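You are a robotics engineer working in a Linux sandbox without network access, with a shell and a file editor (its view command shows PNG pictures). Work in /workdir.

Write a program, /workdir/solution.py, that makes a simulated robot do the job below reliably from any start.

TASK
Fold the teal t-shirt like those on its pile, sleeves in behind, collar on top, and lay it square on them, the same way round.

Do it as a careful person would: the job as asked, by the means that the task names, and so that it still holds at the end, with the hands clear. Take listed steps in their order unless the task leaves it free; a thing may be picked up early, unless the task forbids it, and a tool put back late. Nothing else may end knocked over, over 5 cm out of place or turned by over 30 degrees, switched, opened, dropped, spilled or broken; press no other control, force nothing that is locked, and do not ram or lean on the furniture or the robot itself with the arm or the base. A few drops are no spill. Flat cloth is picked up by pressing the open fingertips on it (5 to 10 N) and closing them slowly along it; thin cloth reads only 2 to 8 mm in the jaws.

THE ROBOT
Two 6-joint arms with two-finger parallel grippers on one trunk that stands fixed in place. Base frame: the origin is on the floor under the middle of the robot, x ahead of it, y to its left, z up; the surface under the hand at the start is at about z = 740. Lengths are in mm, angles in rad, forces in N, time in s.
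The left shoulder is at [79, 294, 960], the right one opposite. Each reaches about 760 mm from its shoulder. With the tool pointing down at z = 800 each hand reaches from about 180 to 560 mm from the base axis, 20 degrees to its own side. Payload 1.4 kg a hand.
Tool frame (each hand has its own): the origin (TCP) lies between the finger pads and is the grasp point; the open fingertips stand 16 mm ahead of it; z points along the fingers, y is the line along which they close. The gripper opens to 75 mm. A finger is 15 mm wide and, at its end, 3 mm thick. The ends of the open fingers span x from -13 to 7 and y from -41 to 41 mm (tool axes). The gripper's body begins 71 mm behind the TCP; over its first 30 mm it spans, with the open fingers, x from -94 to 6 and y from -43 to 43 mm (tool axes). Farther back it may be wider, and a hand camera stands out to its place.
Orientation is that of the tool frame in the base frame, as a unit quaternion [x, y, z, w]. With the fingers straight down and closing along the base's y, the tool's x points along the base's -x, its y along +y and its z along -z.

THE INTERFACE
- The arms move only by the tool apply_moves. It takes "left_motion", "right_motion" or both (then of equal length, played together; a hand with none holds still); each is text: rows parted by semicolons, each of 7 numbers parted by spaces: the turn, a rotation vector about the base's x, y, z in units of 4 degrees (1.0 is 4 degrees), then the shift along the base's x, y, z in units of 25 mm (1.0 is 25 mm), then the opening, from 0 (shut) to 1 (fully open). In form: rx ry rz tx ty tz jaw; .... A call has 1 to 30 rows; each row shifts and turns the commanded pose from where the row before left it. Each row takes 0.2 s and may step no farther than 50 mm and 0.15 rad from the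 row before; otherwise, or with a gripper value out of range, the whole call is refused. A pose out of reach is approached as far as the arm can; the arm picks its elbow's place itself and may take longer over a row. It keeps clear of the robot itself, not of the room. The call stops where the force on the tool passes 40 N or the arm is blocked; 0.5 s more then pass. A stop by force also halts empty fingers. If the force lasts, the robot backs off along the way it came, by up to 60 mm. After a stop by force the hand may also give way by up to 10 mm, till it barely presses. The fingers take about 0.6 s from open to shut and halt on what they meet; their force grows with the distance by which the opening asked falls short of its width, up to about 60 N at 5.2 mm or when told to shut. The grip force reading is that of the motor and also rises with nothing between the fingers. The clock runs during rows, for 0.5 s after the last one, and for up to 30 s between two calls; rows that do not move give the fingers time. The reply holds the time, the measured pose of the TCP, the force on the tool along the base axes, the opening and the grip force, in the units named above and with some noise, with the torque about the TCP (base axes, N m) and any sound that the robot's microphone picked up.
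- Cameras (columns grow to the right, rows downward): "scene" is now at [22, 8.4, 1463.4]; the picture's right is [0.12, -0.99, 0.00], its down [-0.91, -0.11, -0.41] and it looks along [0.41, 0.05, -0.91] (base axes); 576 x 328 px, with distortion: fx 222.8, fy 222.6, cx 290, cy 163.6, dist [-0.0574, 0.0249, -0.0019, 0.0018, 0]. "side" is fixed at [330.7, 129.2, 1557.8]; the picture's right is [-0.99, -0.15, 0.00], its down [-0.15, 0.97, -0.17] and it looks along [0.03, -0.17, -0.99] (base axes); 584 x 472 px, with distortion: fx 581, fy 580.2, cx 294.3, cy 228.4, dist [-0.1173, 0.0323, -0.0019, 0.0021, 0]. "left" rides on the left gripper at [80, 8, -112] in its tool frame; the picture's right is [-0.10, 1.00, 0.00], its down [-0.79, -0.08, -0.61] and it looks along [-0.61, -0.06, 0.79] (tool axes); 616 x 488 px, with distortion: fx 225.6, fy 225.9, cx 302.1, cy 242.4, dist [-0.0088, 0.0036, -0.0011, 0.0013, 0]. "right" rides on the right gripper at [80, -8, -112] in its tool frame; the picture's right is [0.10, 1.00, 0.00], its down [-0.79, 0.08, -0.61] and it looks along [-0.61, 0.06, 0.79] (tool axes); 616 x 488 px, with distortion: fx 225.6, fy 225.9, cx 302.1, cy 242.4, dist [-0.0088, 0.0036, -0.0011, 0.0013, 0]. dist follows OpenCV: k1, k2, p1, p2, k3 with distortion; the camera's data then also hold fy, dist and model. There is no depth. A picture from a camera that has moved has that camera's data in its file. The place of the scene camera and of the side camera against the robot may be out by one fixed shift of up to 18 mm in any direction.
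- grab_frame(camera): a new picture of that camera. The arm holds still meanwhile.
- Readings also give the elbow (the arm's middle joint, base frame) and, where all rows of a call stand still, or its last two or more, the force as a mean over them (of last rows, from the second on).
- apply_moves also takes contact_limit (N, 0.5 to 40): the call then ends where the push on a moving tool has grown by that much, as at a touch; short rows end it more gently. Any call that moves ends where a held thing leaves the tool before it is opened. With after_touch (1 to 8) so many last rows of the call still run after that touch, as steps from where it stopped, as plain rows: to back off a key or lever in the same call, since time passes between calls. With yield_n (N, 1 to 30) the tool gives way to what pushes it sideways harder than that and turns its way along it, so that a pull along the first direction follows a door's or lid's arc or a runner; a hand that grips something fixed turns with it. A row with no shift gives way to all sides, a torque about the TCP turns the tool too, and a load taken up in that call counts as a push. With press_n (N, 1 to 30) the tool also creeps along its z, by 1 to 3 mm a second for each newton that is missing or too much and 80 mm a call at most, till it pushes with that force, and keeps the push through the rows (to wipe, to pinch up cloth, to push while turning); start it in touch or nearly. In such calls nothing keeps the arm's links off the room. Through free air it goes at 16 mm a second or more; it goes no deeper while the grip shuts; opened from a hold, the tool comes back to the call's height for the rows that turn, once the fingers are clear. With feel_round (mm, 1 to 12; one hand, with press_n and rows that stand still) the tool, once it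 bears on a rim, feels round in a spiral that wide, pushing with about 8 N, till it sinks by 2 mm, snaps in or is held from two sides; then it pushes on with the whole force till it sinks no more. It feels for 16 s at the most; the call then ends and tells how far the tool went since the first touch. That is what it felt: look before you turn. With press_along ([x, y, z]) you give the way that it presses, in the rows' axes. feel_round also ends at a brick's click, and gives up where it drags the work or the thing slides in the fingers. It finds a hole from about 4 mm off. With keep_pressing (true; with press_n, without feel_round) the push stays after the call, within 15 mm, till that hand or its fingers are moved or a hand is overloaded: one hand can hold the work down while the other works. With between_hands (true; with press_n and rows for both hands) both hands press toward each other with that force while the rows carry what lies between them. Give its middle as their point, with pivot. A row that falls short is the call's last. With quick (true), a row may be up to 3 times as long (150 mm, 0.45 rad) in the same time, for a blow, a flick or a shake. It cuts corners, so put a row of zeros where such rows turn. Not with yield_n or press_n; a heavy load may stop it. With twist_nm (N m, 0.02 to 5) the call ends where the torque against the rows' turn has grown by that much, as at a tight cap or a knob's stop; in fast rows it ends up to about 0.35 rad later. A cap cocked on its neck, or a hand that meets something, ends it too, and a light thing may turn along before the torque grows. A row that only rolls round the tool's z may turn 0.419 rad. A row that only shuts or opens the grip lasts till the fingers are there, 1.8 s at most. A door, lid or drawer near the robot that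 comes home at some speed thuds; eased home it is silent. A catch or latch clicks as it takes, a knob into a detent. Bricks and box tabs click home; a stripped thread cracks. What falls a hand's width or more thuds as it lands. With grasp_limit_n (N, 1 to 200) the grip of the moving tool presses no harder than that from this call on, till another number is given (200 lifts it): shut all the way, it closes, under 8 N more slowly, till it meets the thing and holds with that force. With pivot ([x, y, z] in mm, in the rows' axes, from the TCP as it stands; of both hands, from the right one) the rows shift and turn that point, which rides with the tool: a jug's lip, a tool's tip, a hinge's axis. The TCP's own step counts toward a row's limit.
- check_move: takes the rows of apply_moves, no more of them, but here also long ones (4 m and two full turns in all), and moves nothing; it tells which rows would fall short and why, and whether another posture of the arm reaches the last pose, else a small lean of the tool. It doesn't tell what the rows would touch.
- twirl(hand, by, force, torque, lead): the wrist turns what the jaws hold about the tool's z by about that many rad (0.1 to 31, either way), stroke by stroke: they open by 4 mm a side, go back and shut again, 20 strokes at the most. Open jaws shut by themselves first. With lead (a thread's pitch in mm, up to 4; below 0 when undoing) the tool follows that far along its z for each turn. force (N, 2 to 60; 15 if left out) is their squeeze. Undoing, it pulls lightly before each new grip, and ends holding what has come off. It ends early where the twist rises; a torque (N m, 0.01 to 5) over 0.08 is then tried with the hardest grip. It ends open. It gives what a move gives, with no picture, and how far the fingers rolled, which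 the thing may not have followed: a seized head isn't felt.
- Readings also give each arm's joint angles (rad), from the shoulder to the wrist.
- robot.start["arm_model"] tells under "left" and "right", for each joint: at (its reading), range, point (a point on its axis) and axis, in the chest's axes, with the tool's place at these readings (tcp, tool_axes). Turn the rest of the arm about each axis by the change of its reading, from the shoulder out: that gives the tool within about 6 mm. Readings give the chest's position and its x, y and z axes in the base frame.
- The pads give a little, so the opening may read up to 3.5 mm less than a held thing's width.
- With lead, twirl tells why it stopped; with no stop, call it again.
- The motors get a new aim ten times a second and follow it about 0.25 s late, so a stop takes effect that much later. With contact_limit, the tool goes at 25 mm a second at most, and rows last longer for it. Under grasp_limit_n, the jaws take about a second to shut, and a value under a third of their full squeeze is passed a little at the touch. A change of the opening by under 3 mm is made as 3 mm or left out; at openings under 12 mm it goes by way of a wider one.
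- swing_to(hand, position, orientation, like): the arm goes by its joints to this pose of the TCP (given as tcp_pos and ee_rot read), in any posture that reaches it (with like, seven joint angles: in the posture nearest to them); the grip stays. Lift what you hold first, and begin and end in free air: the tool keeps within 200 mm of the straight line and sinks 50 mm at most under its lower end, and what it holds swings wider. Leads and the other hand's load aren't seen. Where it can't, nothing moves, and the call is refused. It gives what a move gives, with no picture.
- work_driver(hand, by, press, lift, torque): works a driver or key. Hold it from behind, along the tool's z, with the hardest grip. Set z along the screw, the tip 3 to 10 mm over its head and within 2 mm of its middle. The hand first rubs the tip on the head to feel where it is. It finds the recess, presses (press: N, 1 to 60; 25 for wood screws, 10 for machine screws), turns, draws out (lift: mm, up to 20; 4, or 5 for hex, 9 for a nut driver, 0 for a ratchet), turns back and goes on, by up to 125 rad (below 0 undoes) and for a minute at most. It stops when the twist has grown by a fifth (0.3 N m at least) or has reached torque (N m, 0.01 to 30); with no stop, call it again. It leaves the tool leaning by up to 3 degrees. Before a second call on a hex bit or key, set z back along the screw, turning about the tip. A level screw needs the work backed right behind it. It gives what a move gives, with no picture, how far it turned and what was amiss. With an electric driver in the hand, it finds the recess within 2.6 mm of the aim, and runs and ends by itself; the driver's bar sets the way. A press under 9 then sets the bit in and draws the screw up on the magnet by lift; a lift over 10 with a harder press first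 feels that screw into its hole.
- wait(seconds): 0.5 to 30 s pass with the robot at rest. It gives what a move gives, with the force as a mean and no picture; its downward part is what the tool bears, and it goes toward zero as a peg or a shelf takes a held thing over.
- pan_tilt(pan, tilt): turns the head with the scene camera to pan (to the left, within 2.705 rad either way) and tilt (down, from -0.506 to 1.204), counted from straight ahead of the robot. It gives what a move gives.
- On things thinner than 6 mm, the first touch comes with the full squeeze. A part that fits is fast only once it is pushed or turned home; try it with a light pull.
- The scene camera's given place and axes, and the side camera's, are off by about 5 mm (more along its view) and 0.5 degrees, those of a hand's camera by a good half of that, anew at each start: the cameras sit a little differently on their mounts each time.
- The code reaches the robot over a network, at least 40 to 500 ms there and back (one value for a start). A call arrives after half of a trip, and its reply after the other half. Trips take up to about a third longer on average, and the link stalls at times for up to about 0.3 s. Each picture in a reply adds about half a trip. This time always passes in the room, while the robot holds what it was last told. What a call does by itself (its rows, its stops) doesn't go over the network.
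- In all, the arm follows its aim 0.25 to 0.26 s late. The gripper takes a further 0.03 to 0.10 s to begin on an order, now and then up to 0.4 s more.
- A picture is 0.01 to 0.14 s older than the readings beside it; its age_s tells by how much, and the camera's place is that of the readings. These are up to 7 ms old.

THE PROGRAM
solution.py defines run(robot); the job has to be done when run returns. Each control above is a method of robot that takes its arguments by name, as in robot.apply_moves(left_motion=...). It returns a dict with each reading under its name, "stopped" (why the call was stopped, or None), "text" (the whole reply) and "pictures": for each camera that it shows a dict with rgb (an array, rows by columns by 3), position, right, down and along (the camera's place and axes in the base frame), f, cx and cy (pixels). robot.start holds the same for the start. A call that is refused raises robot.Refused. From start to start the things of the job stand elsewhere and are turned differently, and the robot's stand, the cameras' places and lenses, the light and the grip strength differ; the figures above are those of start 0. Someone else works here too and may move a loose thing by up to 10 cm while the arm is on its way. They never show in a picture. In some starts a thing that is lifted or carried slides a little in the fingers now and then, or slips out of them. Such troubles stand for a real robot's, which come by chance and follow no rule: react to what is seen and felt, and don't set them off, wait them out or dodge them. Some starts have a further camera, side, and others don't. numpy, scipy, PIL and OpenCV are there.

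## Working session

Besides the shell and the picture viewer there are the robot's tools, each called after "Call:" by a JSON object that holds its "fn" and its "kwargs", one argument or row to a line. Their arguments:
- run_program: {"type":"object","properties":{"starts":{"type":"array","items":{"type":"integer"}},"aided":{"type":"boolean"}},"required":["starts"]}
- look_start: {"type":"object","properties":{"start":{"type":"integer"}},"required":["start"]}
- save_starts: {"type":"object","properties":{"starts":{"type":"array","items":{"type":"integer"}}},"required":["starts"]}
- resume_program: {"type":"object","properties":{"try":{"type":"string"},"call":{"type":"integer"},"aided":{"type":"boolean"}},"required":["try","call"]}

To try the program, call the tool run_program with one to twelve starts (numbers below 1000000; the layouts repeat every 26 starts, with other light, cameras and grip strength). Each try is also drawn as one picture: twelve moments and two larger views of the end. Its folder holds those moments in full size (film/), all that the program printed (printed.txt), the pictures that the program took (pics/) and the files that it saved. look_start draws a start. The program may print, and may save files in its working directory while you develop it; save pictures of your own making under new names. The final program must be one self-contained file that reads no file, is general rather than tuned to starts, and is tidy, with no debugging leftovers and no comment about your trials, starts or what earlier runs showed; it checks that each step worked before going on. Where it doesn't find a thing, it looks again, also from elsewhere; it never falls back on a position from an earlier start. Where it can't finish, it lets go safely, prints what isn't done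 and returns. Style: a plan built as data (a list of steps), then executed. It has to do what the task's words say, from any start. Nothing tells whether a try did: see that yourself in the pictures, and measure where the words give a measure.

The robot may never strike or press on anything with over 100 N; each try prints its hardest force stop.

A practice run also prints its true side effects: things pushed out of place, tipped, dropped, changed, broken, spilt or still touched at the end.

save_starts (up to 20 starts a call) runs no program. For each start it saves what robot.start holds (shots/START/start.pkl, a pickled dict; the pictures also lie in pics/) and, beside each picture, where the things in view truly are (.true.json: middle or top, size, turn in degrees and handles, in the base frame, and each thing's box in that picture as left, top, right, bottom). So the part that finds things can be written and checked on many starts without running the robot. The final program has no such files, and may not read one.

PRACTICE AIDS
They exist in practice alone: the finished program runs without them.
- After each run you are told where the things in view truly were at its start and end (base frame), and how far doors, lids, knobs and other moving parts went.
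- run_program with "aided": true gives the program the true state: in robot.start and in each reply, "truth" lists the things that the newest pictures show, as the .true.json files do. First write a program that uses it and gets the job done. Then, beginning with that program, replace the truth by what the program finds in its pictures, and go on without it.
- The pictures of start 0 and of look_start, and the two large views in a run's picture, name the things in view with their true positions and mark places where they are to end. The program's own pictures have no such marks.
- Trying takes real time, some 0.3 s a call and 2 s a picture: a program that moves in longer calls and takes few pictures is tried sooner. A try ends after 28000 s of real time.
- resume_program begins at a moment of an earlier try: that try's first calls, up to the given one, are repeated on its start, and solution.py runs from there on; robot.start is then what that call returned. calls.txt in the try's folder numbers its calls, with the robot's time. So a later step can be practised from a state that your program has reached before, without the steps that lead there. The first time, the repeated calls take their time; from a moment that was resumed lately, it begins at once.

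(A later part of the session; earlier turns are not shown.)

View /workdir/view/a.png

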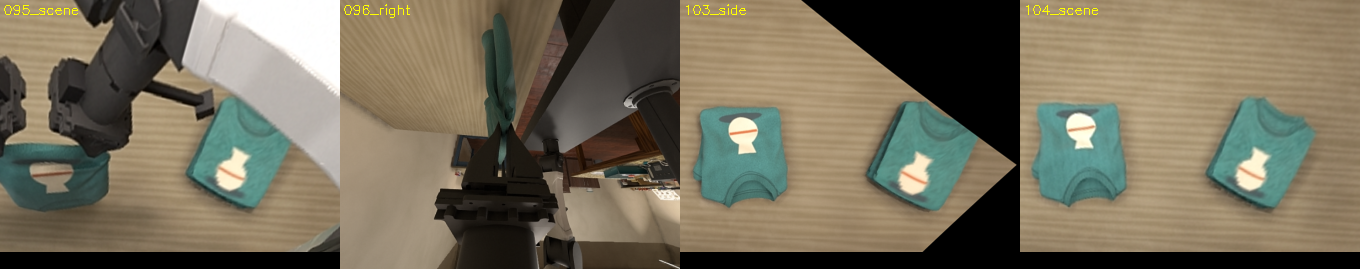

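```bash
cd /workdir && wc -l src/* dev/*.py tools/* && cat src/a_geom.py src/b_arm.py
```

```text
  103 src/a_geom.py
   82 src/b_arm.py
  125 src/c_rig.py
  201 src/d_vision.py
  219 src/e_job.py
    1 dev/S0.py
   27 dev/arm.py
   90 dev/base.py
   23 dev/e1.py
   22 dev/e2.py
   23 dev/e3.py
   40 dev/e4.py
   25 dev/e5.py
   26 dev/fake.py
   61 dev/hook.py
   30 dev/kin.py
  178 dev/lib.py
    4 dev/mkres.py
   61 dev/prim.py
    3 dev/which.py
   28 dev/x1.py
   34 dev/x2.py
   21 dev/x3.py
   83 dev/x4.py
   25 dev/x5.py
   44 dev/x6.py
   45 tools/calfit.py
   43 tools/calfit2.py
   39 tools/camerr.py
   13 tools/lay.py
   14 tools/mont.py
   19 tools/res.py
    7 tools/seq.py
   13 tools/sheet.py
   10 tools/show.py
   24 tools/t_cal.py
   12 tools/tab.py
   19 tools/top.py
 1837 total
import cv2
import numpy as np
from scipy.optimize import least_squares
from scipy.spatial import cKDTree
from scipy.spatial.transform import Rotation as Rot

HANDS = ("left", "right")
SIDE = {"left": 1, "right": -1}
OTHER = {"left": "right", "right": "left"}
UP = np.array([0.0, 0.0, 1.0])
TABLE = 740.0           # nominal height of the table top
CLOTH = TABLE + 2       # height of the flat shirt's outline
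PILE_TOP = TABLE + 42
JAW_MAX = 75.0


class Trouble(Exception):
    """A step cannot be finished."""


# ---------------------------------------------------------------- plane geometry

def vec(*values):
    return np.array(values, float)


def at(xy, z):
    return vec(xy[0], xy[1], z)


def heading(degrees):
    return vec(np.cos(np.radians(degrees)), np.sin(np.radians(degrees)))


def bearing(v):
    return float(np.degrees(np.arctan2(v[1], v[0])))


def wrap(degrees):
    return (degrees + 180) % 360 - 180


def turn(rotvec_degrees):
    return Rot.from_rotvec(np.radians(rotvec_degrees)).as_matrix()


def angle_between(a, b):
    """Angle in degrees between two rotation matrices."""
    return float(np.degrees(np.arccos(np.clip((np.sum(a * b) - 1) / 2, -1, 1))))


class Frame:
    """A frame on the table: u runs from hem to collar, v to the left of that."""

    def __init__(self, origin, yaw):
        self.origin, self.yaw = vec(*origin[:2]), float(yaw)
        self.u, self.v = heading(yaw), heading(yaw + 90)

    def xy(self, u, v):
        return self.origin + u * self.u + v * self.v

    def to_world(self, uv):
        return self.origin + np.asarray(uv) @ np.array([self.u, self.v])

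    def to_local(self, xy):
        return (np.asarray(xy)[..., :2] - self.origin) @ np.array([self.u, self.v]).T


class Outline:
    """A closed polygon that tells how far points lie outside it."""

    def __init__(self, corners):
        self.corners = np.array(corners, float)
        following = np.roll(self.corners, -1, 0)
        area = np.sum(self.corners[:, 0] * following[:, 1] - self.corners[:, 1] * following[:, 0])
        points, normals = [], []
        for a, b in zip(self.corners, following):
            length = np.linalg.norm(b - a)
            count = max(1, int(length))
            points.append(a + np.outer((np.arange(count) + 0.5) / count, b - a))
            normals.append(np.tile(np.sign(area) * vec(b[1] - a[1], a[0] - b[0]) / length, (count, 1)))
        self.points, self.normals = np.vstack(points), np.vstack(normals)
        self.tree = cKDTree(self.points)

    def distance(self, points):
        gap, nearest = self.tree.query(points)
        across = np.sum((points - self.points[nearest]) * self.normals[nearest], 1)
        return np.where(gap > 2, np.sign(across) * gap, across)


def joined(left_half, right_half):
    return Outline(left_half + [(u, -v) for u, v in right_half[::-1] if v])


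# The flat shirt, from the middle of its hem: hem corner, armpit, cuff, shoulder, collar.
SHIRT_HALF = [(0, 166.5), (262, 167.5), (249, 204), (340, 261), (375, 206), (410, 142),
              (428, 98), (438, 74), (452, 54), (441, 35), (436, 0)]
SHIRT = joined(SHIRT_HALF, SHIRT_HALF)
LENGTH, WIDTH = 229.0, 189.0        # of a folded shirt; its frame starts in the middle of the folded edge


def rectangle(length, width, margin=0.0):
    return joined(*[[(-margin, width / 2 + margin), (length + margin, width / 2 + margin)]] * 2)

# ---------------------------------------------------------------- the arm

ARM_BASE = {"left": vec(60, 300, 960), "right": vec(60, -300, 960)}
SHOULDER, UPPER_ARM, FOREARM, WRIST, ELBOW_BEND = 20.0, 264.0, 252.3, 74.0, 1.811
WRIST_TO_TIP = vec(43.6, 0, 182.5)      # in tool axes; poses below are those of the fingertips
TCP_TO_TIP = vec(0, 0, 16)
JOINT_LIMITS = np.array([(-2.5, 2.5), (-1.5, 2.05), (0.25, 3.05), (-1.53, 1.53), (-1.5, 1.5), (-2.06, 2.06)])
PLATE = (vec(-100, -430, 840), vec(162, 430, 895))      # the robot's own mounting plate
# Balls that cover the hand, in tool axes from the fingertips: body, fingers, camera.
HAND_BALLS = np.array([(-44, 0, -141, 36), (-44, 25, -104, 34), (-44, -25, -104, 34), (-25, 0, -61, 28),
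                       (85, 0, -136, 22), (35, 0, -156, 12)], float)
FINGERS_DOWN = np.diag([-1.0, 1.0, -1.0])


def hand_pose(yaw, lean=0.0, toward=0.0):
    """Tool axes: fingers down, closing across `yaw`, then pointed by `lean` degrees to the bearing `toward`."""
    return turn(lean * at(heading(toward - 90), 0)) @ turn(yaw * UP) @ FINGERS_DOWN


def forward(hand, q):
    """Fingertip position, tool axes and the places of shoulder, elbow, wrist and hand root."""
    out, across = vec(np.cos(q[0]), np.sin(q[0]), 0), vec(-np.sin(q[0]), np.cos(q[0]), 0)
    rise, pitch = ELBOW_BEND - q[1] - q[2], np.pi - q[1] - q[2] - q[3]
    down, ahead = np.sin(pitch) * out - np.cos(pitch) * UP, np.cos(pitch) * out + np.sin(pitch) * UP
    shoulder = ARM_BASE[hand] + SHOULDER * out
    elbow = shoulder + UPPER_ARM * (np.sin(q[1]) * out + np.cos(q[1]) * UP)
    wrist = elbow + FOREARM * (np.cos(rise) * out + np.sin(rise) * UP)
    root = wrist + WRIST * down
    z = np.cos(q[4]) * down + np.sin(q[4]) * across
    beside = np.cos(q[4]) * across - np.sin(q[4]) * down
    axes = np.array([np.sin(q[5]) * beside - np.cos(q[5]) * ahead, np.cos(q[5]) * beside + np.sin(q[5]) * ahead, z]).T
    return root + axes @ WRIST_TO_TIP, axes, (shoulder, elbow, wrist, root, root + 50 * ahead)


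def inverse(hand, tip, axes):
    """Joint angles for a pose, and by how many mm the arm could stretch farther."""
    root = tip - axes @ WRIST_TO_TIP - ARM_BASE[hand]
    swing = np.arctan2(root[1], root[0])
    out, across = vec(np.cos(swing), np.sin(swing), 0), vec(-np.sin(swing), np.cos(swing), 0)
    pitch = np.arctan2(axes[:, 2] @ out, -axes[2, 2])
    ahead = np.cos(pitch) * out + np.sin(pitch) * UP
    r, z = root @ out - WRIST * np.sin(pitch) - SHOULDER, root[2] + WRIST * np.cos(pitch)
    spare = UPPER_ARM + FOREARM - np.hypot(r, z)
    span = UPPER_ARM + FOREARM - max(spare, 0.01)
    lift = np.arctan2(z, r) + np.arccos(np.clip((UPPER_ARM**2 + span**2 - FOREARM**2) / (2 * UPPER_ARM * span), -1, 1))
    rise = np.arctan2(z - UPPER_ARM * np.sin(lift), r - UPPER_ARM * np.cos(lift))
    shoulder = np.pi / 2 - lift
    elbow = ELBOW_BEND - rise - shoulder
    return vec(swing, shoulder, elbow, np.pi - pitch - shoulder - elbow,
               np.arcsin(np.clip(axes[:, 2] @ across, -1, 1)),
               np.arctan2(axes[:, 1] @ ahead, -axes[:, 0] @ ahead)), spare


def joint_error(q, model):
    """True minus read joint angles: a zero offset each, and the shoulder's and elbow's sag."""
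    elbow_load = np.cos(ELBOW_BEND - q[1] - q[2]) + 0.35 * np.sin(q[1] + q[2] + q[3])
    return np.radians(model[:6] + vec(0, model[6] * (1.4 * np.sin(q[1]) + elbow_load), model[7] * elbow_load, 0, 0, 0))


def balls(hand, q):
    """Rows of x, y, z, radius that cover the arm beyond its shoulder."""
    tip, axes, (shoulder, elbow, wrist, root, motor) = forward(hand, q)
    arm = [(*(shoulder + (elbow - shoulder) * f), 45) for f in (0.5, 0.75)] + [(*elbow, 58)]
    arm += [(*(elbow + (wrist - elbow) * f), 42) for f in (0.25, 0.5, 0.75, 1)] + [(*root, 40), (*motor, 42)]
    return np.vstack([arm, np.c_[tip + HAND_BALLS[:, :3] @ axes.T, HAND_BALLS[:, 3]]])


def gap_between(a, b):
    return float(np.min(np.linalg.norm(a[:, None, :3] - b[None, :, :3], axis=2) - a[:, None, 3] - b[None, :, 3]))


def slack(hand, tip, axes, floor=TABLE):
    """The room, in mm, that a pose leaves to the arm's limits, the plate and the floor, beyond a safe margin."""
    q, spare = inverse(hand, tip, axes)
    body = balls(hand, q)
    outside = np.maximum(np.maximum(PLATE[0] - body[:, :3], body[:, :3] - PLATE[1]), 0)
    return min(spare - 16,
               200 * np.min(np.minimum(q - JOINT_LIMITS[:, 0], JOINT_LIMITS[:, 1] - q)) - 24,
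               np.min(np.linalg.norm(outside, axis=1) - body[:, 3]) - 18,
               np.min(body[:, 2] - body[:, 3]) - floor - 8)
```

```bash
cd /workdir && cat src/c_rig.py src/d_vision.py
```

```text
# ---------------------------------------------------------------- moving the hands

class Rig:
    """Moves the hands between true poses. A waypoint is (fingertips, tool axes, opening in mm)."""

    def __init__(self, robot):
        self.robot, self.reply = robot, robot.start
        self.model = {h: np.zeros(14) for h in HANDS}      # joint errors (8) and the camera's seat (6)
        self.aim = {h: self.reading(h) for h in HANDS}
        self.opening = {h: float(self.reply[h + "_gripper_width"]) for h in HANDS}

    def reading(self, hand):
        axes = Rot.from_quat(self.reply[hand + "_ee_rot"]).as_matrix()
        return vec(*self.reply[hand + "_tcp_pos"]) + axes @ TCP_TO_TIP, axes

    def to_true(self, hand, tip, axes):
        q = inverse(hand, tip, axes)[0]
        return forward(hand, q + joint_error(q, self.model[hand]))[:2]

    def to_read(self, hand, tip, axes):
        q = inverse(hand, tip, axes)[0]
        return forward(hand, q - joint_error(q - joint_error(q, self.model[hand]), self.model[hand]))[:2]

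    def pose(self, hand):
        """The true pose that the hand was last sent to."""
        return self.to_true(hand, *self.aim[hand])

    def measured(self, hand):
        return self.to_true(hand, *self.reading(hand))

    def holds(self, hand):
        """Whether the shut jaws have cloth between them."""
        return 0.6 < self.reply[hand + "_gripper_width"] < 20

    def push(self, hand):
        return self.reply[hand + "_ft_force"][2]

    def resync(self, hands):
        for hand in hands:
            self.aim[hand] = self.reading(hand)

    def play(self, rows, **options):
        """Sends rows of (fingertips, axes, opening) as the motors read them. False if the arm fell short."""
        count = len(next(iter(rows.values())))
        for first in range(0, count, 30):
            motions = {}
            for hand, poses in rows.items():
                lines = []
                for tip, axes, opening in poses[first:first + 30]:
                    old_tip, old_axes = self.aim[hand]
                    spin = Rot.from_matrix(axes @ old_axes.T).as_rotvec(degrees=True) / 4
                    shift = (tip - old_tip - (axes - old_axes) @ TCP_TO_TIP) / 25
                    lines.append(" ".join(f"{x:.4f}" for x in (*spin, *shift, min(1, opening / JAW_MAX))))
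                    self.aim[hand], self.opening[hand] = (tip, axes), opening
                motions[hand + "_motion"] = "; ".join(lines)
            self.reply = self.robot.apply_moves(**motions, **options)
            short = [h for h in rows if h + " hand out of reach" in self.reply["text"]]
            if self.reply["stopped"] or short:
                self.resync(rows if self.reply["stopped"] else short)
                return False
        return True

    def move(self, ways, step=40.0, hold=0, **options):
        """Takes the hands together through their waypoints, straight from each to the next."""
        rows = {h: [] for h in ways}
        last = {h: self.aim[h] for h in ways}
        for k in range(max(map(len, ways.values()))):
            goal = {h: way[min(k, len(way) - 1)] for h, way in ways.items()}
            read = {h: self.to_read(h, *goal[h][:2]) for h in ways}
            count = int(np.ceil(max(1, *(max(np.linalg.norm(read[h][0] - last[h][0]) / step,
                                             angle_between(read[h][1], last[h][1]) / 8) for h in ways))))
            for h in ways:
                spin = Rot.from_matrix(read[h][1] @ last[h][1].T).as_rotvec(degrees=True)
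                rows[h] += [(last[h][0] + f * (read[h][0] - last[h][0]), turn(f * spin) @ last[h][1], goal[h][2])
                            for f in np.arange(1, count + 1) / count]
            last = read
        return self.play({h: r + r[-1:] * hold for h, r in rows.items()}, **options)

    def swing_way(self, hand, goal):
        """Waypoints to a goal by an even turn of all joints, raised where that would come too low."""
        start = inverse(hand, *self.pose(hand))[0]
        end = inverse(hand, *goal[:2])[0]
        ends = [forward(hand, q)[0] for q in (start, end)]
        lowest = min(ends[0][2], ends[1][2], TABLE + 110) - 5
        fine = np.linspace(0, 1, 41)
        for raised in np.arange(0, 0.6, 0.1):
            poses = [forward(hand, start + f * (end - start) - vec(0, raised * np.sin(np.pi * f), 0, 0, 0, 0))[:2]
                     for f in fine]
            if all(tip[2] > lowest and slack(hand, tip, axes) > -14 for tip, axes in poses[4:-4:2]):
                break
        else:
            poses = [forward(hand, start + f * (end - start))[:2] for f in fine]
        rows = np.cumsum([0] + [max(np.linalg.norm(b[0] - a[0]) / 42, angle_between(a[1], b[1]) / 7.3)
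                                for a, b in zip(poses, poses[1:])])
        count = max(1, int(np.ceil(rows[-1])))
        joints = np.array([inverse(hand, *p)[0] for p in poses])
        return [(*forward(hand, vec(*(np.interp(r, rows, column) for column in joints.T)))[:2], goal[2])
                for r in np.arange(1, count + 1) / count * rows[-1]]

    def swing(self, goals, hold=0):
        """Takes the hands through free air to their goals, and makes sure that they have arrived."""
        for _ in range(3):
            self.move({h: self.swing_way(h, goal) for h, goal in goals.items()}, step=46, hold=hold)
            goals = {h: goal for h, goal in goals.items() if not self.is_at(h, goal)}
            if not goals:
                return
            self.resync(goals)
        raise Trouble("the %s hand cannot get to its place" % next(iter(goals)))

    def is_at(self, hand, goal):
        tip, axes = self.measured(hand)
        return np.linalg.norm(tip - goal[0]) < 12 and angle_between(axes, goal[1]) < 4

    def park(self, hands=HANDS):
        """Moves the hands to the sides, where they hide nothing from the head's camera."""
        goals = {}
        for hand in hands:
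            outward = 35 if hand == "left" else -72
            goals[hand] = (at(ARM_BASE[hand][:2] + 270 * heading(outward), 950), hand_pose(outward), 40)
        self.swing(goals)

    def picture(self, camera):
        return self.robot.grab_frame(camera=camera)["pictures"][camera]


# ---------------------------------------------------------------- seeing

class View:
    """A picture with its camera's place. Finds the teal cloth and its edges against the table."""

    def __init__(self, picture):
        self.rgb = np.asarray(picture["rgb"], np.float32)
        self.position = vec(*picture["position"])
        self.axes = np.array([picture[k] for k in ("right", "down", "along")], float).T
        self.lens = np.array([[picture["f"], 0, picture["cx"]], [0, picture.get("fy", picture["f"]), picture["cy"]], [0, 0, 1]])
        self.dist = vec(*picture.get("dist", np.zeros(5)))
        red, green, blue = cv2.split(cv2.GaussianBlur(self.rgb, (0, 0), 0.7))
        self.light = (red + green + blue) / 3
        tealness, warmth = (green - red) / (green + red + 20), (red - blue) / (red + blue + 20)
        cloth = (tealness > 0.08) & (blue > 0.7 * green) & (blue < 1.25 * green)
        cloth = cv2.morphologyEx(cloth.astype(np.uint8), cv2.MORPH_OPEN, np.ones((3, 3))) > 0
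        around = (cv2.dilate(cloth.astype(np.uint8), np.ones((19, 19))) > 0) & (tealness < 0.02) & (warmth > 0.05)
        if cloth.sum() < 50 or around.sum() < 50:
            self.teal = np.full(red.shape, -1, np.float32)
            self.wood = self.garment = self.motif = np.zeros(red.shape, bool)
            return
        high, low = np.median(tealness[cloth]), np.median(tealness[around])
        self.teal = (2 * tealness - high - low) / (high - low)       # +1 on the cloth, -1 on the table
        self.teal[cv2.dilate(cloth.astype(np.uint8), np.ones((5, 5))) == 0] = -1
        self.wood = (warmth > 0.45 * np.median(warmth[around])) & (self.light > 0.45 * np.median(self.light[around]))
        self.motif = filled(self.teal > 0, cv2.convexHull) & (self.teal < 0) & (blue > 1.25 * np.median(blue[around]))
        self.garment = filled((self.teal > 0) | self.motif)
        self.wood &= ~self.garment

    def edge_pixels(self):
        """Places in the picture where the cloth ends and the table shows beside it."""
        fine = cv2.resize(self.teal, None, fx=3, fy=3, interpolation=cv2.INTER_LINEAR)
        found = [np.zeros((0, 2))]
        for contour in cv2.findContours((fine > 0).astype(np.uint8), cv2.RETR_EXTERNAL, cv2.CHAIN_APPROX_NONE)[0]:
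            if cv2.contourArea(contour) < 2500:
                continue
            line = (contour[:, 0] + 0.5) / 3 - 0.5
            along = np.roll(line, -5, 0) - np.roll(line, 5, 0)
            outward = np.c_[-along[:, 1], along[:, 0]] / np.maximum(np.linalg.norm(along, axis=1), 1e-6)[:, None]
            column, row = np.round(line + 3.5 * outward).astype(int).T
            inside = (column > 0) & (row > 0) & (column < self.teal.shape[1] - 1) & (row < self.teal.shape[0] - 1)
            inside[inside] = self.wood[row[inside], column[inside]]
            found.append((line + outward / 6)[inside][::2])
        return np.vstack(found)

    def rays(self, pixels):
        """Directions of pixels in the camera's axes."""
        if not len(pixels):
            return np.zeros((0, 3))
        flat = cv2.undistortPoints(np.asarray(pixels, float)[:, None], self.lens, self.dist)[:, 0]
        return np.c_[flat, np.ones(len(flat))]

    def pixels(self, points):
        x, y, z = np.moveaxis((points - self.position) @ self.axes, -1, 0)
        x, y = x / np.maximum(z, 1), y / np.maximum(z, 1)
        r = np.minimum(x * x + y * y, 4)
        k1, k2, p1, p2, k3 = self.dist
        scale = 1 + r * (k1 + r * (k2 + r * k3))
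        return np.stack([self.lens[0, 2] + self.lens[0, 0] * (x * scale + 2 * p1 * x * y + p2 * (r + 2 * x * x)),
                         self.lens[1, 2] + self.lens[1, 1] * (y * scale + 2 * p2 * x * y + p1 * (r + 2 * y * y))], -1)

    def edges(self, z=CLOTH):
        """The cloth's edge points, taken to lie at height z."""
        return meet_level(self.position, self.rays(self.edge_pixels()) @ self.axes.T, z)[0]

    def sample(self, image, xy, z, outside=0.0):
        """An image's values at an array of points at height z."""
        where = self.pixels(np.concatenate([xy, np.full(xy.shape[:-1] + (1,), z)], -1)).astype(np.float32)
        return cv2.remap(np.asarray(image, np.float32), where[..., 0], where[..., 1], cv2.INTER_LINEAR,
                         borderMode=cv2.BORDER_CONSTANT, borderValue=outside)


def filled(mask, shape=lambda contour: contour):
    """A mask with each of its patches filled out to its outline, or to a shape made from that."""
    result = np.zeros(mask.shape, np.uint8)
    for contour in cv2.findContours(mask.astype(np.uint8), cv2.RETR_EXTERNAL, cv2.CHAIN_APPROX_SIMPLE)[0]:
        cv2.fillPoly(result, [shape(contour)], 1)
    return result > 0


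def meet_level(origin, directions, z):
    """Where rays meet the level z, and how long they are there."""
    depth = (z - origin[2]) / np.minimum(directions[:, 2], -0.05)
    return origin[:2] + directions[:, :2] * depth[:, None], depth * np.linalg.norm(directions, axis=1)


def motif_points(view, frame, z):
    """Where the shirts' bright print shows within a hand's width of a folded shirt, in its frame."""
    local = grid(Frame((0, 0), 0), np.arange(-50, 280, 2.0), np.arange(-140, 140, 2.0))
    return local[view.sample(view.motif, frame.to_world(local), z) > 0.5]


def grid(frame, us, vs):
    return frame.to_world(np.stack(np.meshgrid(us, vs, indexing="ij"), -1))


def search(view, outline, z, ignore=None, yaws=range(-180, 180, 6)):
    """The frame in which an outline is best filled with cloth and free of it around, and how well (up to 1)."""
    cell, world = 5.0, Frame((0, 0), 0)
    xs, ys = np.arange(-150, 1250, cell), np.arange(-1150, 1000, cell)
    places = grid(world, xs, ys)
    seen = view.sample(np.where(view.garment, 1, np.where(view.wood, -1, 0)), places, z)
    if ignore is not None:
        seen[ignore(places)] = 0
    middle = (outline.corners.min(0) + outline.corners.max(0)) / 2
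    radius = int(np.max(np.linalg.norm(outline.corners - middle, axis=1)) / cell) + 7
    best = (-np.inf, None)
    for yaw in yaws:
        shape = np.zeros((2 * radius + 1,) * 2, np.uint8)
        corners = Frame((0, 0), yaw).to_world(outline.corners - middle) / cell + radius
        cv2.fillPoly(shape, [np.round(corners[:, ::-1]).astype(np.int32)], 1)
        kernel = 2.0 * shape - cv2.dilate(shape, np.ones((11, 11)))
        _, score, _, (j, i) = cv2.minMaxLoc(cv2.matchTemplate(seen, kernel.astype(np.float32), cv2.TM_CCORR))
        score /= np.abs(kernel).sum()
        if score > best[0]:
            best = (score, Frame(Frame(places[i + radius, j + radius], yaw).xy(*-middle), yaw))
    return best[1], best[0]


def robust_fit(residuals, start, scales):
    """Least squares that heeds outliers less and less."""
    for scale in scales:
        result = least_squares(residuals, start, loss="cauchy", f_scale=scale, max_nfev=12)
        start = result.x
    return result


def fit_frame(points, outline, guess, scales=(8, 2)):
    x = robust_fit(lambda x: outline.distance(Frame(x[:2], x[2]).to_local(points)), vec(*guess.origin, guess.yaw), scales).x
    return Frame(x[:2], x[2])


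def thinned(rows, count):
    return rows[np.linspace(0, len(rows) - 1, min(count, len(rows))).astype(int)]


def camera_over_shirt(view, shirt, prior):
    """The camera's place and axes in the shirt's frame, from its outline, with their covariance; None if unsure."""
    rays = view.rays(view.edge_pixels())
    points, depth = meet_level(view.position, rays @ view.axes.T, CLOTH)
    rays = thinned(rays[(np.abs(SHIRT.distance(shirt.to_local(points))) < 25 + depth * prior[1] / 25) & (depth < 1200)], 220)
    if len(rays) < 60:
        return None
    back = turn(-shirt.yaw * UP)
    position, axes = back @ (view.position - at(shirt.origin, 0)), back @ view.axes

    def residuals(x):
        points, depth = meet_level(position + x[:3], rays @ (turn(x[3:]) @ axes).T, CLOTH)
        return np.r_[SHIRT.distance(points) * view.lens[0, 0] / depth, x[:3] / prior[0], x[3:] / prior[1]]

    result = robust_fit(residuals, np.zeros(6), (15, 4, 0.7))
    if np.mean(np.abs(result.fun[:-6]) < 0.8) < 0.6:
        return None
    return position + result.x[:3], turn(result.x[3:]) @ axes, 2 * np.linalg.inv(result.jac.T @ result.jac)


# ---------------------------------------------------------------- calibration

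ARM_PRIOR = vec(0.9, 2, 2.5, 3, 1.6, 3, 0.5, 0.4, 3, 2, 3, 0.3, 0.3, 0.3)
ARM_USUAL = vec(0, -1, 1, -1.5, 0, 0, 0.4, 0.2, 0, 0, 0, 0, 0, 0)
HEAD_PRIOR = vec(11, 11, 11, 0.5, 0.5, 0.5)


def hand_camera(hand, read, view, model):
    """The true place and axes of a hand's camera, given the pose that the motors read."""
    q = inverse(hand, *read)[0]
    tip, axes, _ = forward(hand, q + joint_error(q, model))
    return (tip + axes @ (read[1].T @ (view.position - read[0]) + model[8:11]),
            axes @ turn(model[11:14]) @ read[1].T @ view.axes)


def calibrate(head_view, shirt, sights):
    """Fits the errors of both arms and of the head's camera to views of the flat shirt.

    A sight is (hand, pose as read, view, result of camera_over_shirt)."""
    head = camera_over_shirt(head_view, shirt, (12, 0.6))
    if head is None:
        raise Trouble("the shirt's outline is not that of a t-shirt lying flat")

    def whitener(seen, noise):
        return np.linalg.inv(np.linalg.cholesky(seen[2] + np.diag(np.repeat(noise, 3) ** 2)))

    def misfit(position, axes, frame, seen):
        back = turn(-frame[2] * UP)
        return np.r_[back @ (position - at(frame, 0)) - seen[0],
                     Rot.from_matrix(back @ axes @ seen[1].T).as_rotvec(degrees=True)]

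    head_weight, weights = whitener(head, (0.2, 0.02)), [whitener(s[3], (1.8, 0.3)) for s in sights]

    def residuals(x):
        models = {"left": x[9:23], "right": x[23:37]}
        parts = [head_weight @ misfit(head_view.position + x[3:6], turn(x[6:9]) @ head_view.axes, x[:3], head)]
        parts += [weight @ misfit(*hand_camera(hand, read, view, models[hand]), x[:3], seen)
                  for (hand, read, view, seen), weight in zip(sights, weights)]
        return np.concatenate(parts + [x[3:9] / HEAD_PRIOR] + [(m - ARM_USUAL) / ARM_PRIOR for m in models.values()])

    x = least_squares(residuals, np.r_[shirt.origin, shirt.yaw, np.zeros(6), ARM_USUAL, ARM_USUAL],
                      loss="soft_l1", f_scale=2, x_scale="jac", max_nfev=12).x
    return {"left": x[9:23], "right": x[23:37]}, x[3:9], Frame(x[:2], x[2])
```

```bash
cd /workdir && cat src/e_job.py
```

```text
# ---------------------------------------------------------------- pinching and folding

class Grip:
    """A pinch: one finger stays on `spot` while the other closes on it from the bearing `outward`."""

    def __init__(self, spot, outward, axes, opening, z=TABLE):
        self.spot, self.outward, self.axes, self.opening, self.z = spot, heading(outward), axes, opening, z

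    def waypoint(self, height):
        corner = max(13 * self.axes[2, 0], -7 * self.axes[2, 0])       # a leaning finger touches with its corner
        return at(self.spot + self.outward * self.opening / 2, self.z + corner + height), self.axes, self.opening


def first_that_fits(hand, tips, choices):
    """The first of some tool axes with which the hand gets to all the places, or else the least cramped."""
    best = (-np.inf, None)
    for axes in choices:
        room = min(slack(hand, tip, axes) for tip in tips)
        if room >= 0:
            return axes
        if room > best[0]:
            best = (room, axes)
    return best[1]


def level_axes(hand, tips, yaw, lean=0):
    """Tool axes that keep both fingertips level, leaning about the line between them as near to `lean` as can be."""
    return first_that_fits(hand, tips, (hand_pose(yaw, t, yaw) for t in sorted(range(-40, 52, 2), key=lambda t: abs(t - lean))))


LEANS = np.array([hand_pose(0, t, d) @ FINGERS_DOWN.T for t in range(0, 60, 5) for d in range(0, 360, 15) if t or not d])


def free_axes(hand, tips, yaw, wish):
    """Tool axes of a given yaw, leaning any way, as near to the wish as can be."""
    choices = LEANS @ hand_pose(yaw)
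    return first_that_fits(hand, tips, choices[np.argsort(-np.sum(choices * wish, (1, 2)))])


def pinch(rig, grips, force=7):
    """Presses the open fingertips on the cloth and closes them along it. True if every hand holds cloth."""
    press = dict(press_n=force, press_along=[0, 0, -1])
    rig.move({h: [g.waypoint(32)] for h, g in grips.items()})
    rig.move({h: [g.waypoint(9)] for h, g in grips.items()}, step=12)
    for _ in range(4):
        rig.play({h: [(*rig.aim[h], g.opening)] * 4 for h, g in grips.items()}, **press)
        if all(rig.push(h) > 3 for h in grips):
            break
    rows = {}
    for hand, grip in grips.items():
        tip, axes = rig.aim[hand]
        rows[hand] = [(tip - at(grip.outward, 0) * (grip.opening - max(opening, 4)) / 2, axes, opening)
                      for opening in (*np.linspace(grip.opening, 14, 5)[1:], 0, 0, 0, 0)]
    rig.play(rows, **press)
    for hand in grips:
        rig.aim[hand][0][2] = rig.reading(hand)[0][2] - 1.5      # pressing has moved the aim
    return all(rig.holds(h) for h in grips)


def arc(start, end, count, height):
    """Waypoints with shut jaws along half an ellipse, `height` times as high as half its span."""
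    (a, axes), (b, last_axes) = start, end
    spin = Rot.from_matrix(last_axes @ axes.T).as_rotvec(degrees=True)
    way = []
    for f in np.arange(1, count + 1) / count:
        tip = a + (b - a) * (1 - np.cos(np.pi * f)) / 2
        tip[2] = a[2] + (b[2] - a[2]) * min(1, f * 2.6) + height * np.linalg.norm((b - a)[:2]) / 2 * np.sin(np.pi * f)
        way.append((tip, turn(f * spin) @ axes, 0))
    return way


# ---------------------------------------------------------------- the job

HEAD_POSE = dict(pan=-0.22, tilt=1.05)
# Poses from which the left hand looks at the flat shirt, mirrored for the right: x, y, z, yaw, lean, toward.
SURVEY = [(330, 170, 900, -15, 0, 0), (400, 190, 850, -70, 25, -90), (540, 260, 880, -85, 15, 20),
          (650, 170, 880, -80, 42, -15), (560, 160, 840, 0, 22, -10), (350, 150, 880, 40, 8, 180)]
FOLD_LINE = 92
HALVES = {"flat": SHIRT_HALF,
          "sleeve in": [(0, 60), (30, 155), (425, 88)] + SHIRT_HALF[-4:],
          "folded": [(0, 95), (425, 92)] + SHIRT_HALF[-4:]}


class Job:
    """The robot, what is known of the shirt and the pile, and the steps that fold the one onto the other."""

    def __init__(self, robot):
        self.rig = Rig(robot)
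        self.head_error = np.zeros(6)
        self.shirt = self.pile = None
        self.state = {"left": "flat", "right": "flat"}

    # ------------------------------------------------------------ looking

    def head_view(self):
        view = View(self.rig.picture("scene"))
        view.position, view.axes = view.position + self.head_error[:3], turn(self.head_error[3:]) @ view.axes
        return view

    def hand_view(self, hand):
        view = View(self.rig.picture(hand))
        view.position, view.axes = hand_camera(hand, self.rig.reading(hand), view, self.rig.model[hand])
        return view

    def outline(self):
        return joined(HALVES[self.state["left"]], HALVES[self.state["right"]])

    def survey(self):
        rig = self.rig
        rig.park()
        rig.reply = rig.robot.pan_tilt(**HEAD_POSE)
        head = View(rig.picture("scene"))
        shirt = fit_frame(head.edges(), SHIRT, search(head, SHIRT, CLOTH)[0])
        sights = []
        for x, y, z, yaw, lean, toward in SURVEY:
            rig.swing({h: (vec(x, s * y, z), hand_pose(s * yaw, lean, s * toward), JAW_MAX) for h, s in SIDE.items()}, hold=1)
            for hand in HANDS:
                view = View(rig.picture(hand))
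                seen = camera_over_shirt(view, shirt, (20, 4))
                if seen:
                    sights.append((hand, rig.reading(hand), view, seen))
        rig.model, self.head_error, self.shirt = calibrate(head, shirt, sights)
        rig.park()

    def track(self, view, keep):
        """Follows the shirt by the parts of its outline that `keep` picks by their u and v."""
        points = view.edges()
        local = self.shirt.to_local(points)
        points = points[keep(*local.T) & (np.abs(self.outline().distance(local)) < 45)]
        self.shirt = fit_frame(thinned(points, 300), self.outline(), self.shirt, (20, 5, 2))

    # ------------------------------------------------------------ the side folds

    def fold_over(self, hand, grip, target, sweep):
        rig, inward = self.rig, self.shirt.yaw - SIDE[hand] * 90
        if not pinch(rig, {hand: grip}):
            return False
        axes = free_axes(hand, [target], self.shirt.yaw, hand_pose(self.shirt.yaw, 30, inward + 180))
        rig.move({hand: arc(rig.pose(hand), (target, axes), 14, 0.8)})
        held = rig.holds(hand)
        rig.move({hand: [(target, axes, 30)]})
        beyond = target + at(sweep * heading(inward), 4)
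        axes = free_axes(hand, [beyond, beyond + 30 * UP], self.shirt.yaw, axes)
        rig.move({hand: [(beyond, axes, 30), (beyond + 30 * UP, axes, 30)]}, step=15)
        rig.move({hand: [(beyond + 80 * UP, free_axes(hand, [beyond + 80 * UP], self.shirt.yaw, axes), 30)]})
        return held

    def side_grip(self, hand, spot):
        axes = level_axes(hand, [at(spot, TABLE), at(spot, TABLE + 90)], self.shirt.yaw)
        return Grip(spot, self.shirt.yaw + SIDE[hand] * 90, axes, 36)

    def fold_sleeve(self, hand):
        side = SIDE[hand]
        self.track(self.head_view(), lambda u, v: side * v > -50)
        self.rig.swing({hand: self.side_grip(hand, self.shirt.xy(332, side * 238)).waypoint(90)}, hold=1)
        self.track(self.hand_view(hand), lambda u, v: (side * v > 0) & (u > 100))
        grip = self.side_grip(hand, self.shirt.xy(332, side * 238))
        self.fold_over(hand, grip, at(self.shirt.xy(332, side * (2 * FOLD_LINE - 238 + 6)), TABLE + 17), 45)
        self.state[hand] = "sleeve in"
        self.rig.park([hand])

    def hem_corner(self, view, hand):
        u, v = self.shirt.to_local(view.edges()).T
        near = (u > -40) & (u < 150) & (SIDE[hand] * v > 80) & (SIDE[hand] * v < 230)
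        reach = np.where(near, SIDE[hand] * v - u, -np.inf)
        best = reach > reach.max() - 2
        return u[best].mean(), SIDE[hand] * v[best].mean()

    def fold_hem_corner(self, hand):
        side = SIDE[hand]
        view = self.head_view()
        self.track(view, lambda u, v: (side * v < 60))
        u, v = self.hem_corner(view, hand)
        self.rig.swing({hand: self.side_grip(hand, self.shirt.xy(u + 10, side * (v - 20))).waypoint(90)}, hold=1)
        u, v = self.hem_corner(self.hand_view(hand), hand)
        grip = self.side_grip(hand, self.shirt.xy(u + 10, side * (v - 20)))
        self.fold_over(hand, grip, at(self.shirt.xy(16, side * (2 * FOLD_LINE - 146)), TABLE + 15), 30)
        self.state[hand] = "folded"
        self.rig.park([hand])

    # ------------------------------------------------------------ the half fold

    def fold_in_half(self):
        rig = self.rig
        self.track(self.head_view(), lambda u, v: u > -50)
        shirt, grips, ways = self.shirt, {}, {}
        for hand, side in SIDE.items():
            spot = shirt.xy(24, side * 70)
            axes = level_axes(hand, [at(spot, TABLE), at(spot, TABLE + 60)], shirt.yaw - side * 90, 25)
            grips[hand] = Grip(spot, shirt.yaw + 180, axes, 40, TABLE + 3)
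        rig.swing({h: g.waypoint(70) for h, g in grips.items()}, hold=1)
        self.hand_view("left"), self.hand_view("right")
        pinch(rig, grips)
        for hand, side in SIDE.items():
            target = at(shirt.xy(412, side * 70), TABLE + 35)
            axes = first_that_fits(hand, [target], (turn(-t * at(shirt.v, 0)) @ grips[hand].axes for t in range(0, 60, 2)))
            ways[hand] = arc(rig.pose(hand), (target, axes), 20, 0.7)
        rig.move(ways)
        rig.move({h: [(*rig.pose(h), 30)] for h in HANDS})
        rig.move({h: [(ways[h][-1][0] + at(s * 40 * shirt.v, 30), ways[h][-1][1], 30),
                      (ways[h][-1][0] + at(s * 80 * shirt.v - 40 * shirt.u, 80), ways[h][-1][1], 30)]
                  for h, s in SIDE.items()}, step=20)
        rig.park()


PLAN = [("look the table over", Job.survey, ()),
        ("fold the left sleeve in", Job.fold_sleeve, ("left",)),
        ("fold the left side in", Job.fold_hem_corner, ("left",)),
        ("fold the right sleeve in", Job.fold_sleeve, ("right",)),
        ("fold the right side in", Job.fold_hem_corner, ("right",)),
        ("fold the hem up to the collar", Job.fold_in_half, ())]


def run(robot):
    job = Job(robot)
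    for name, step, arguments in PLAN:
        step(job, *arguments)
```

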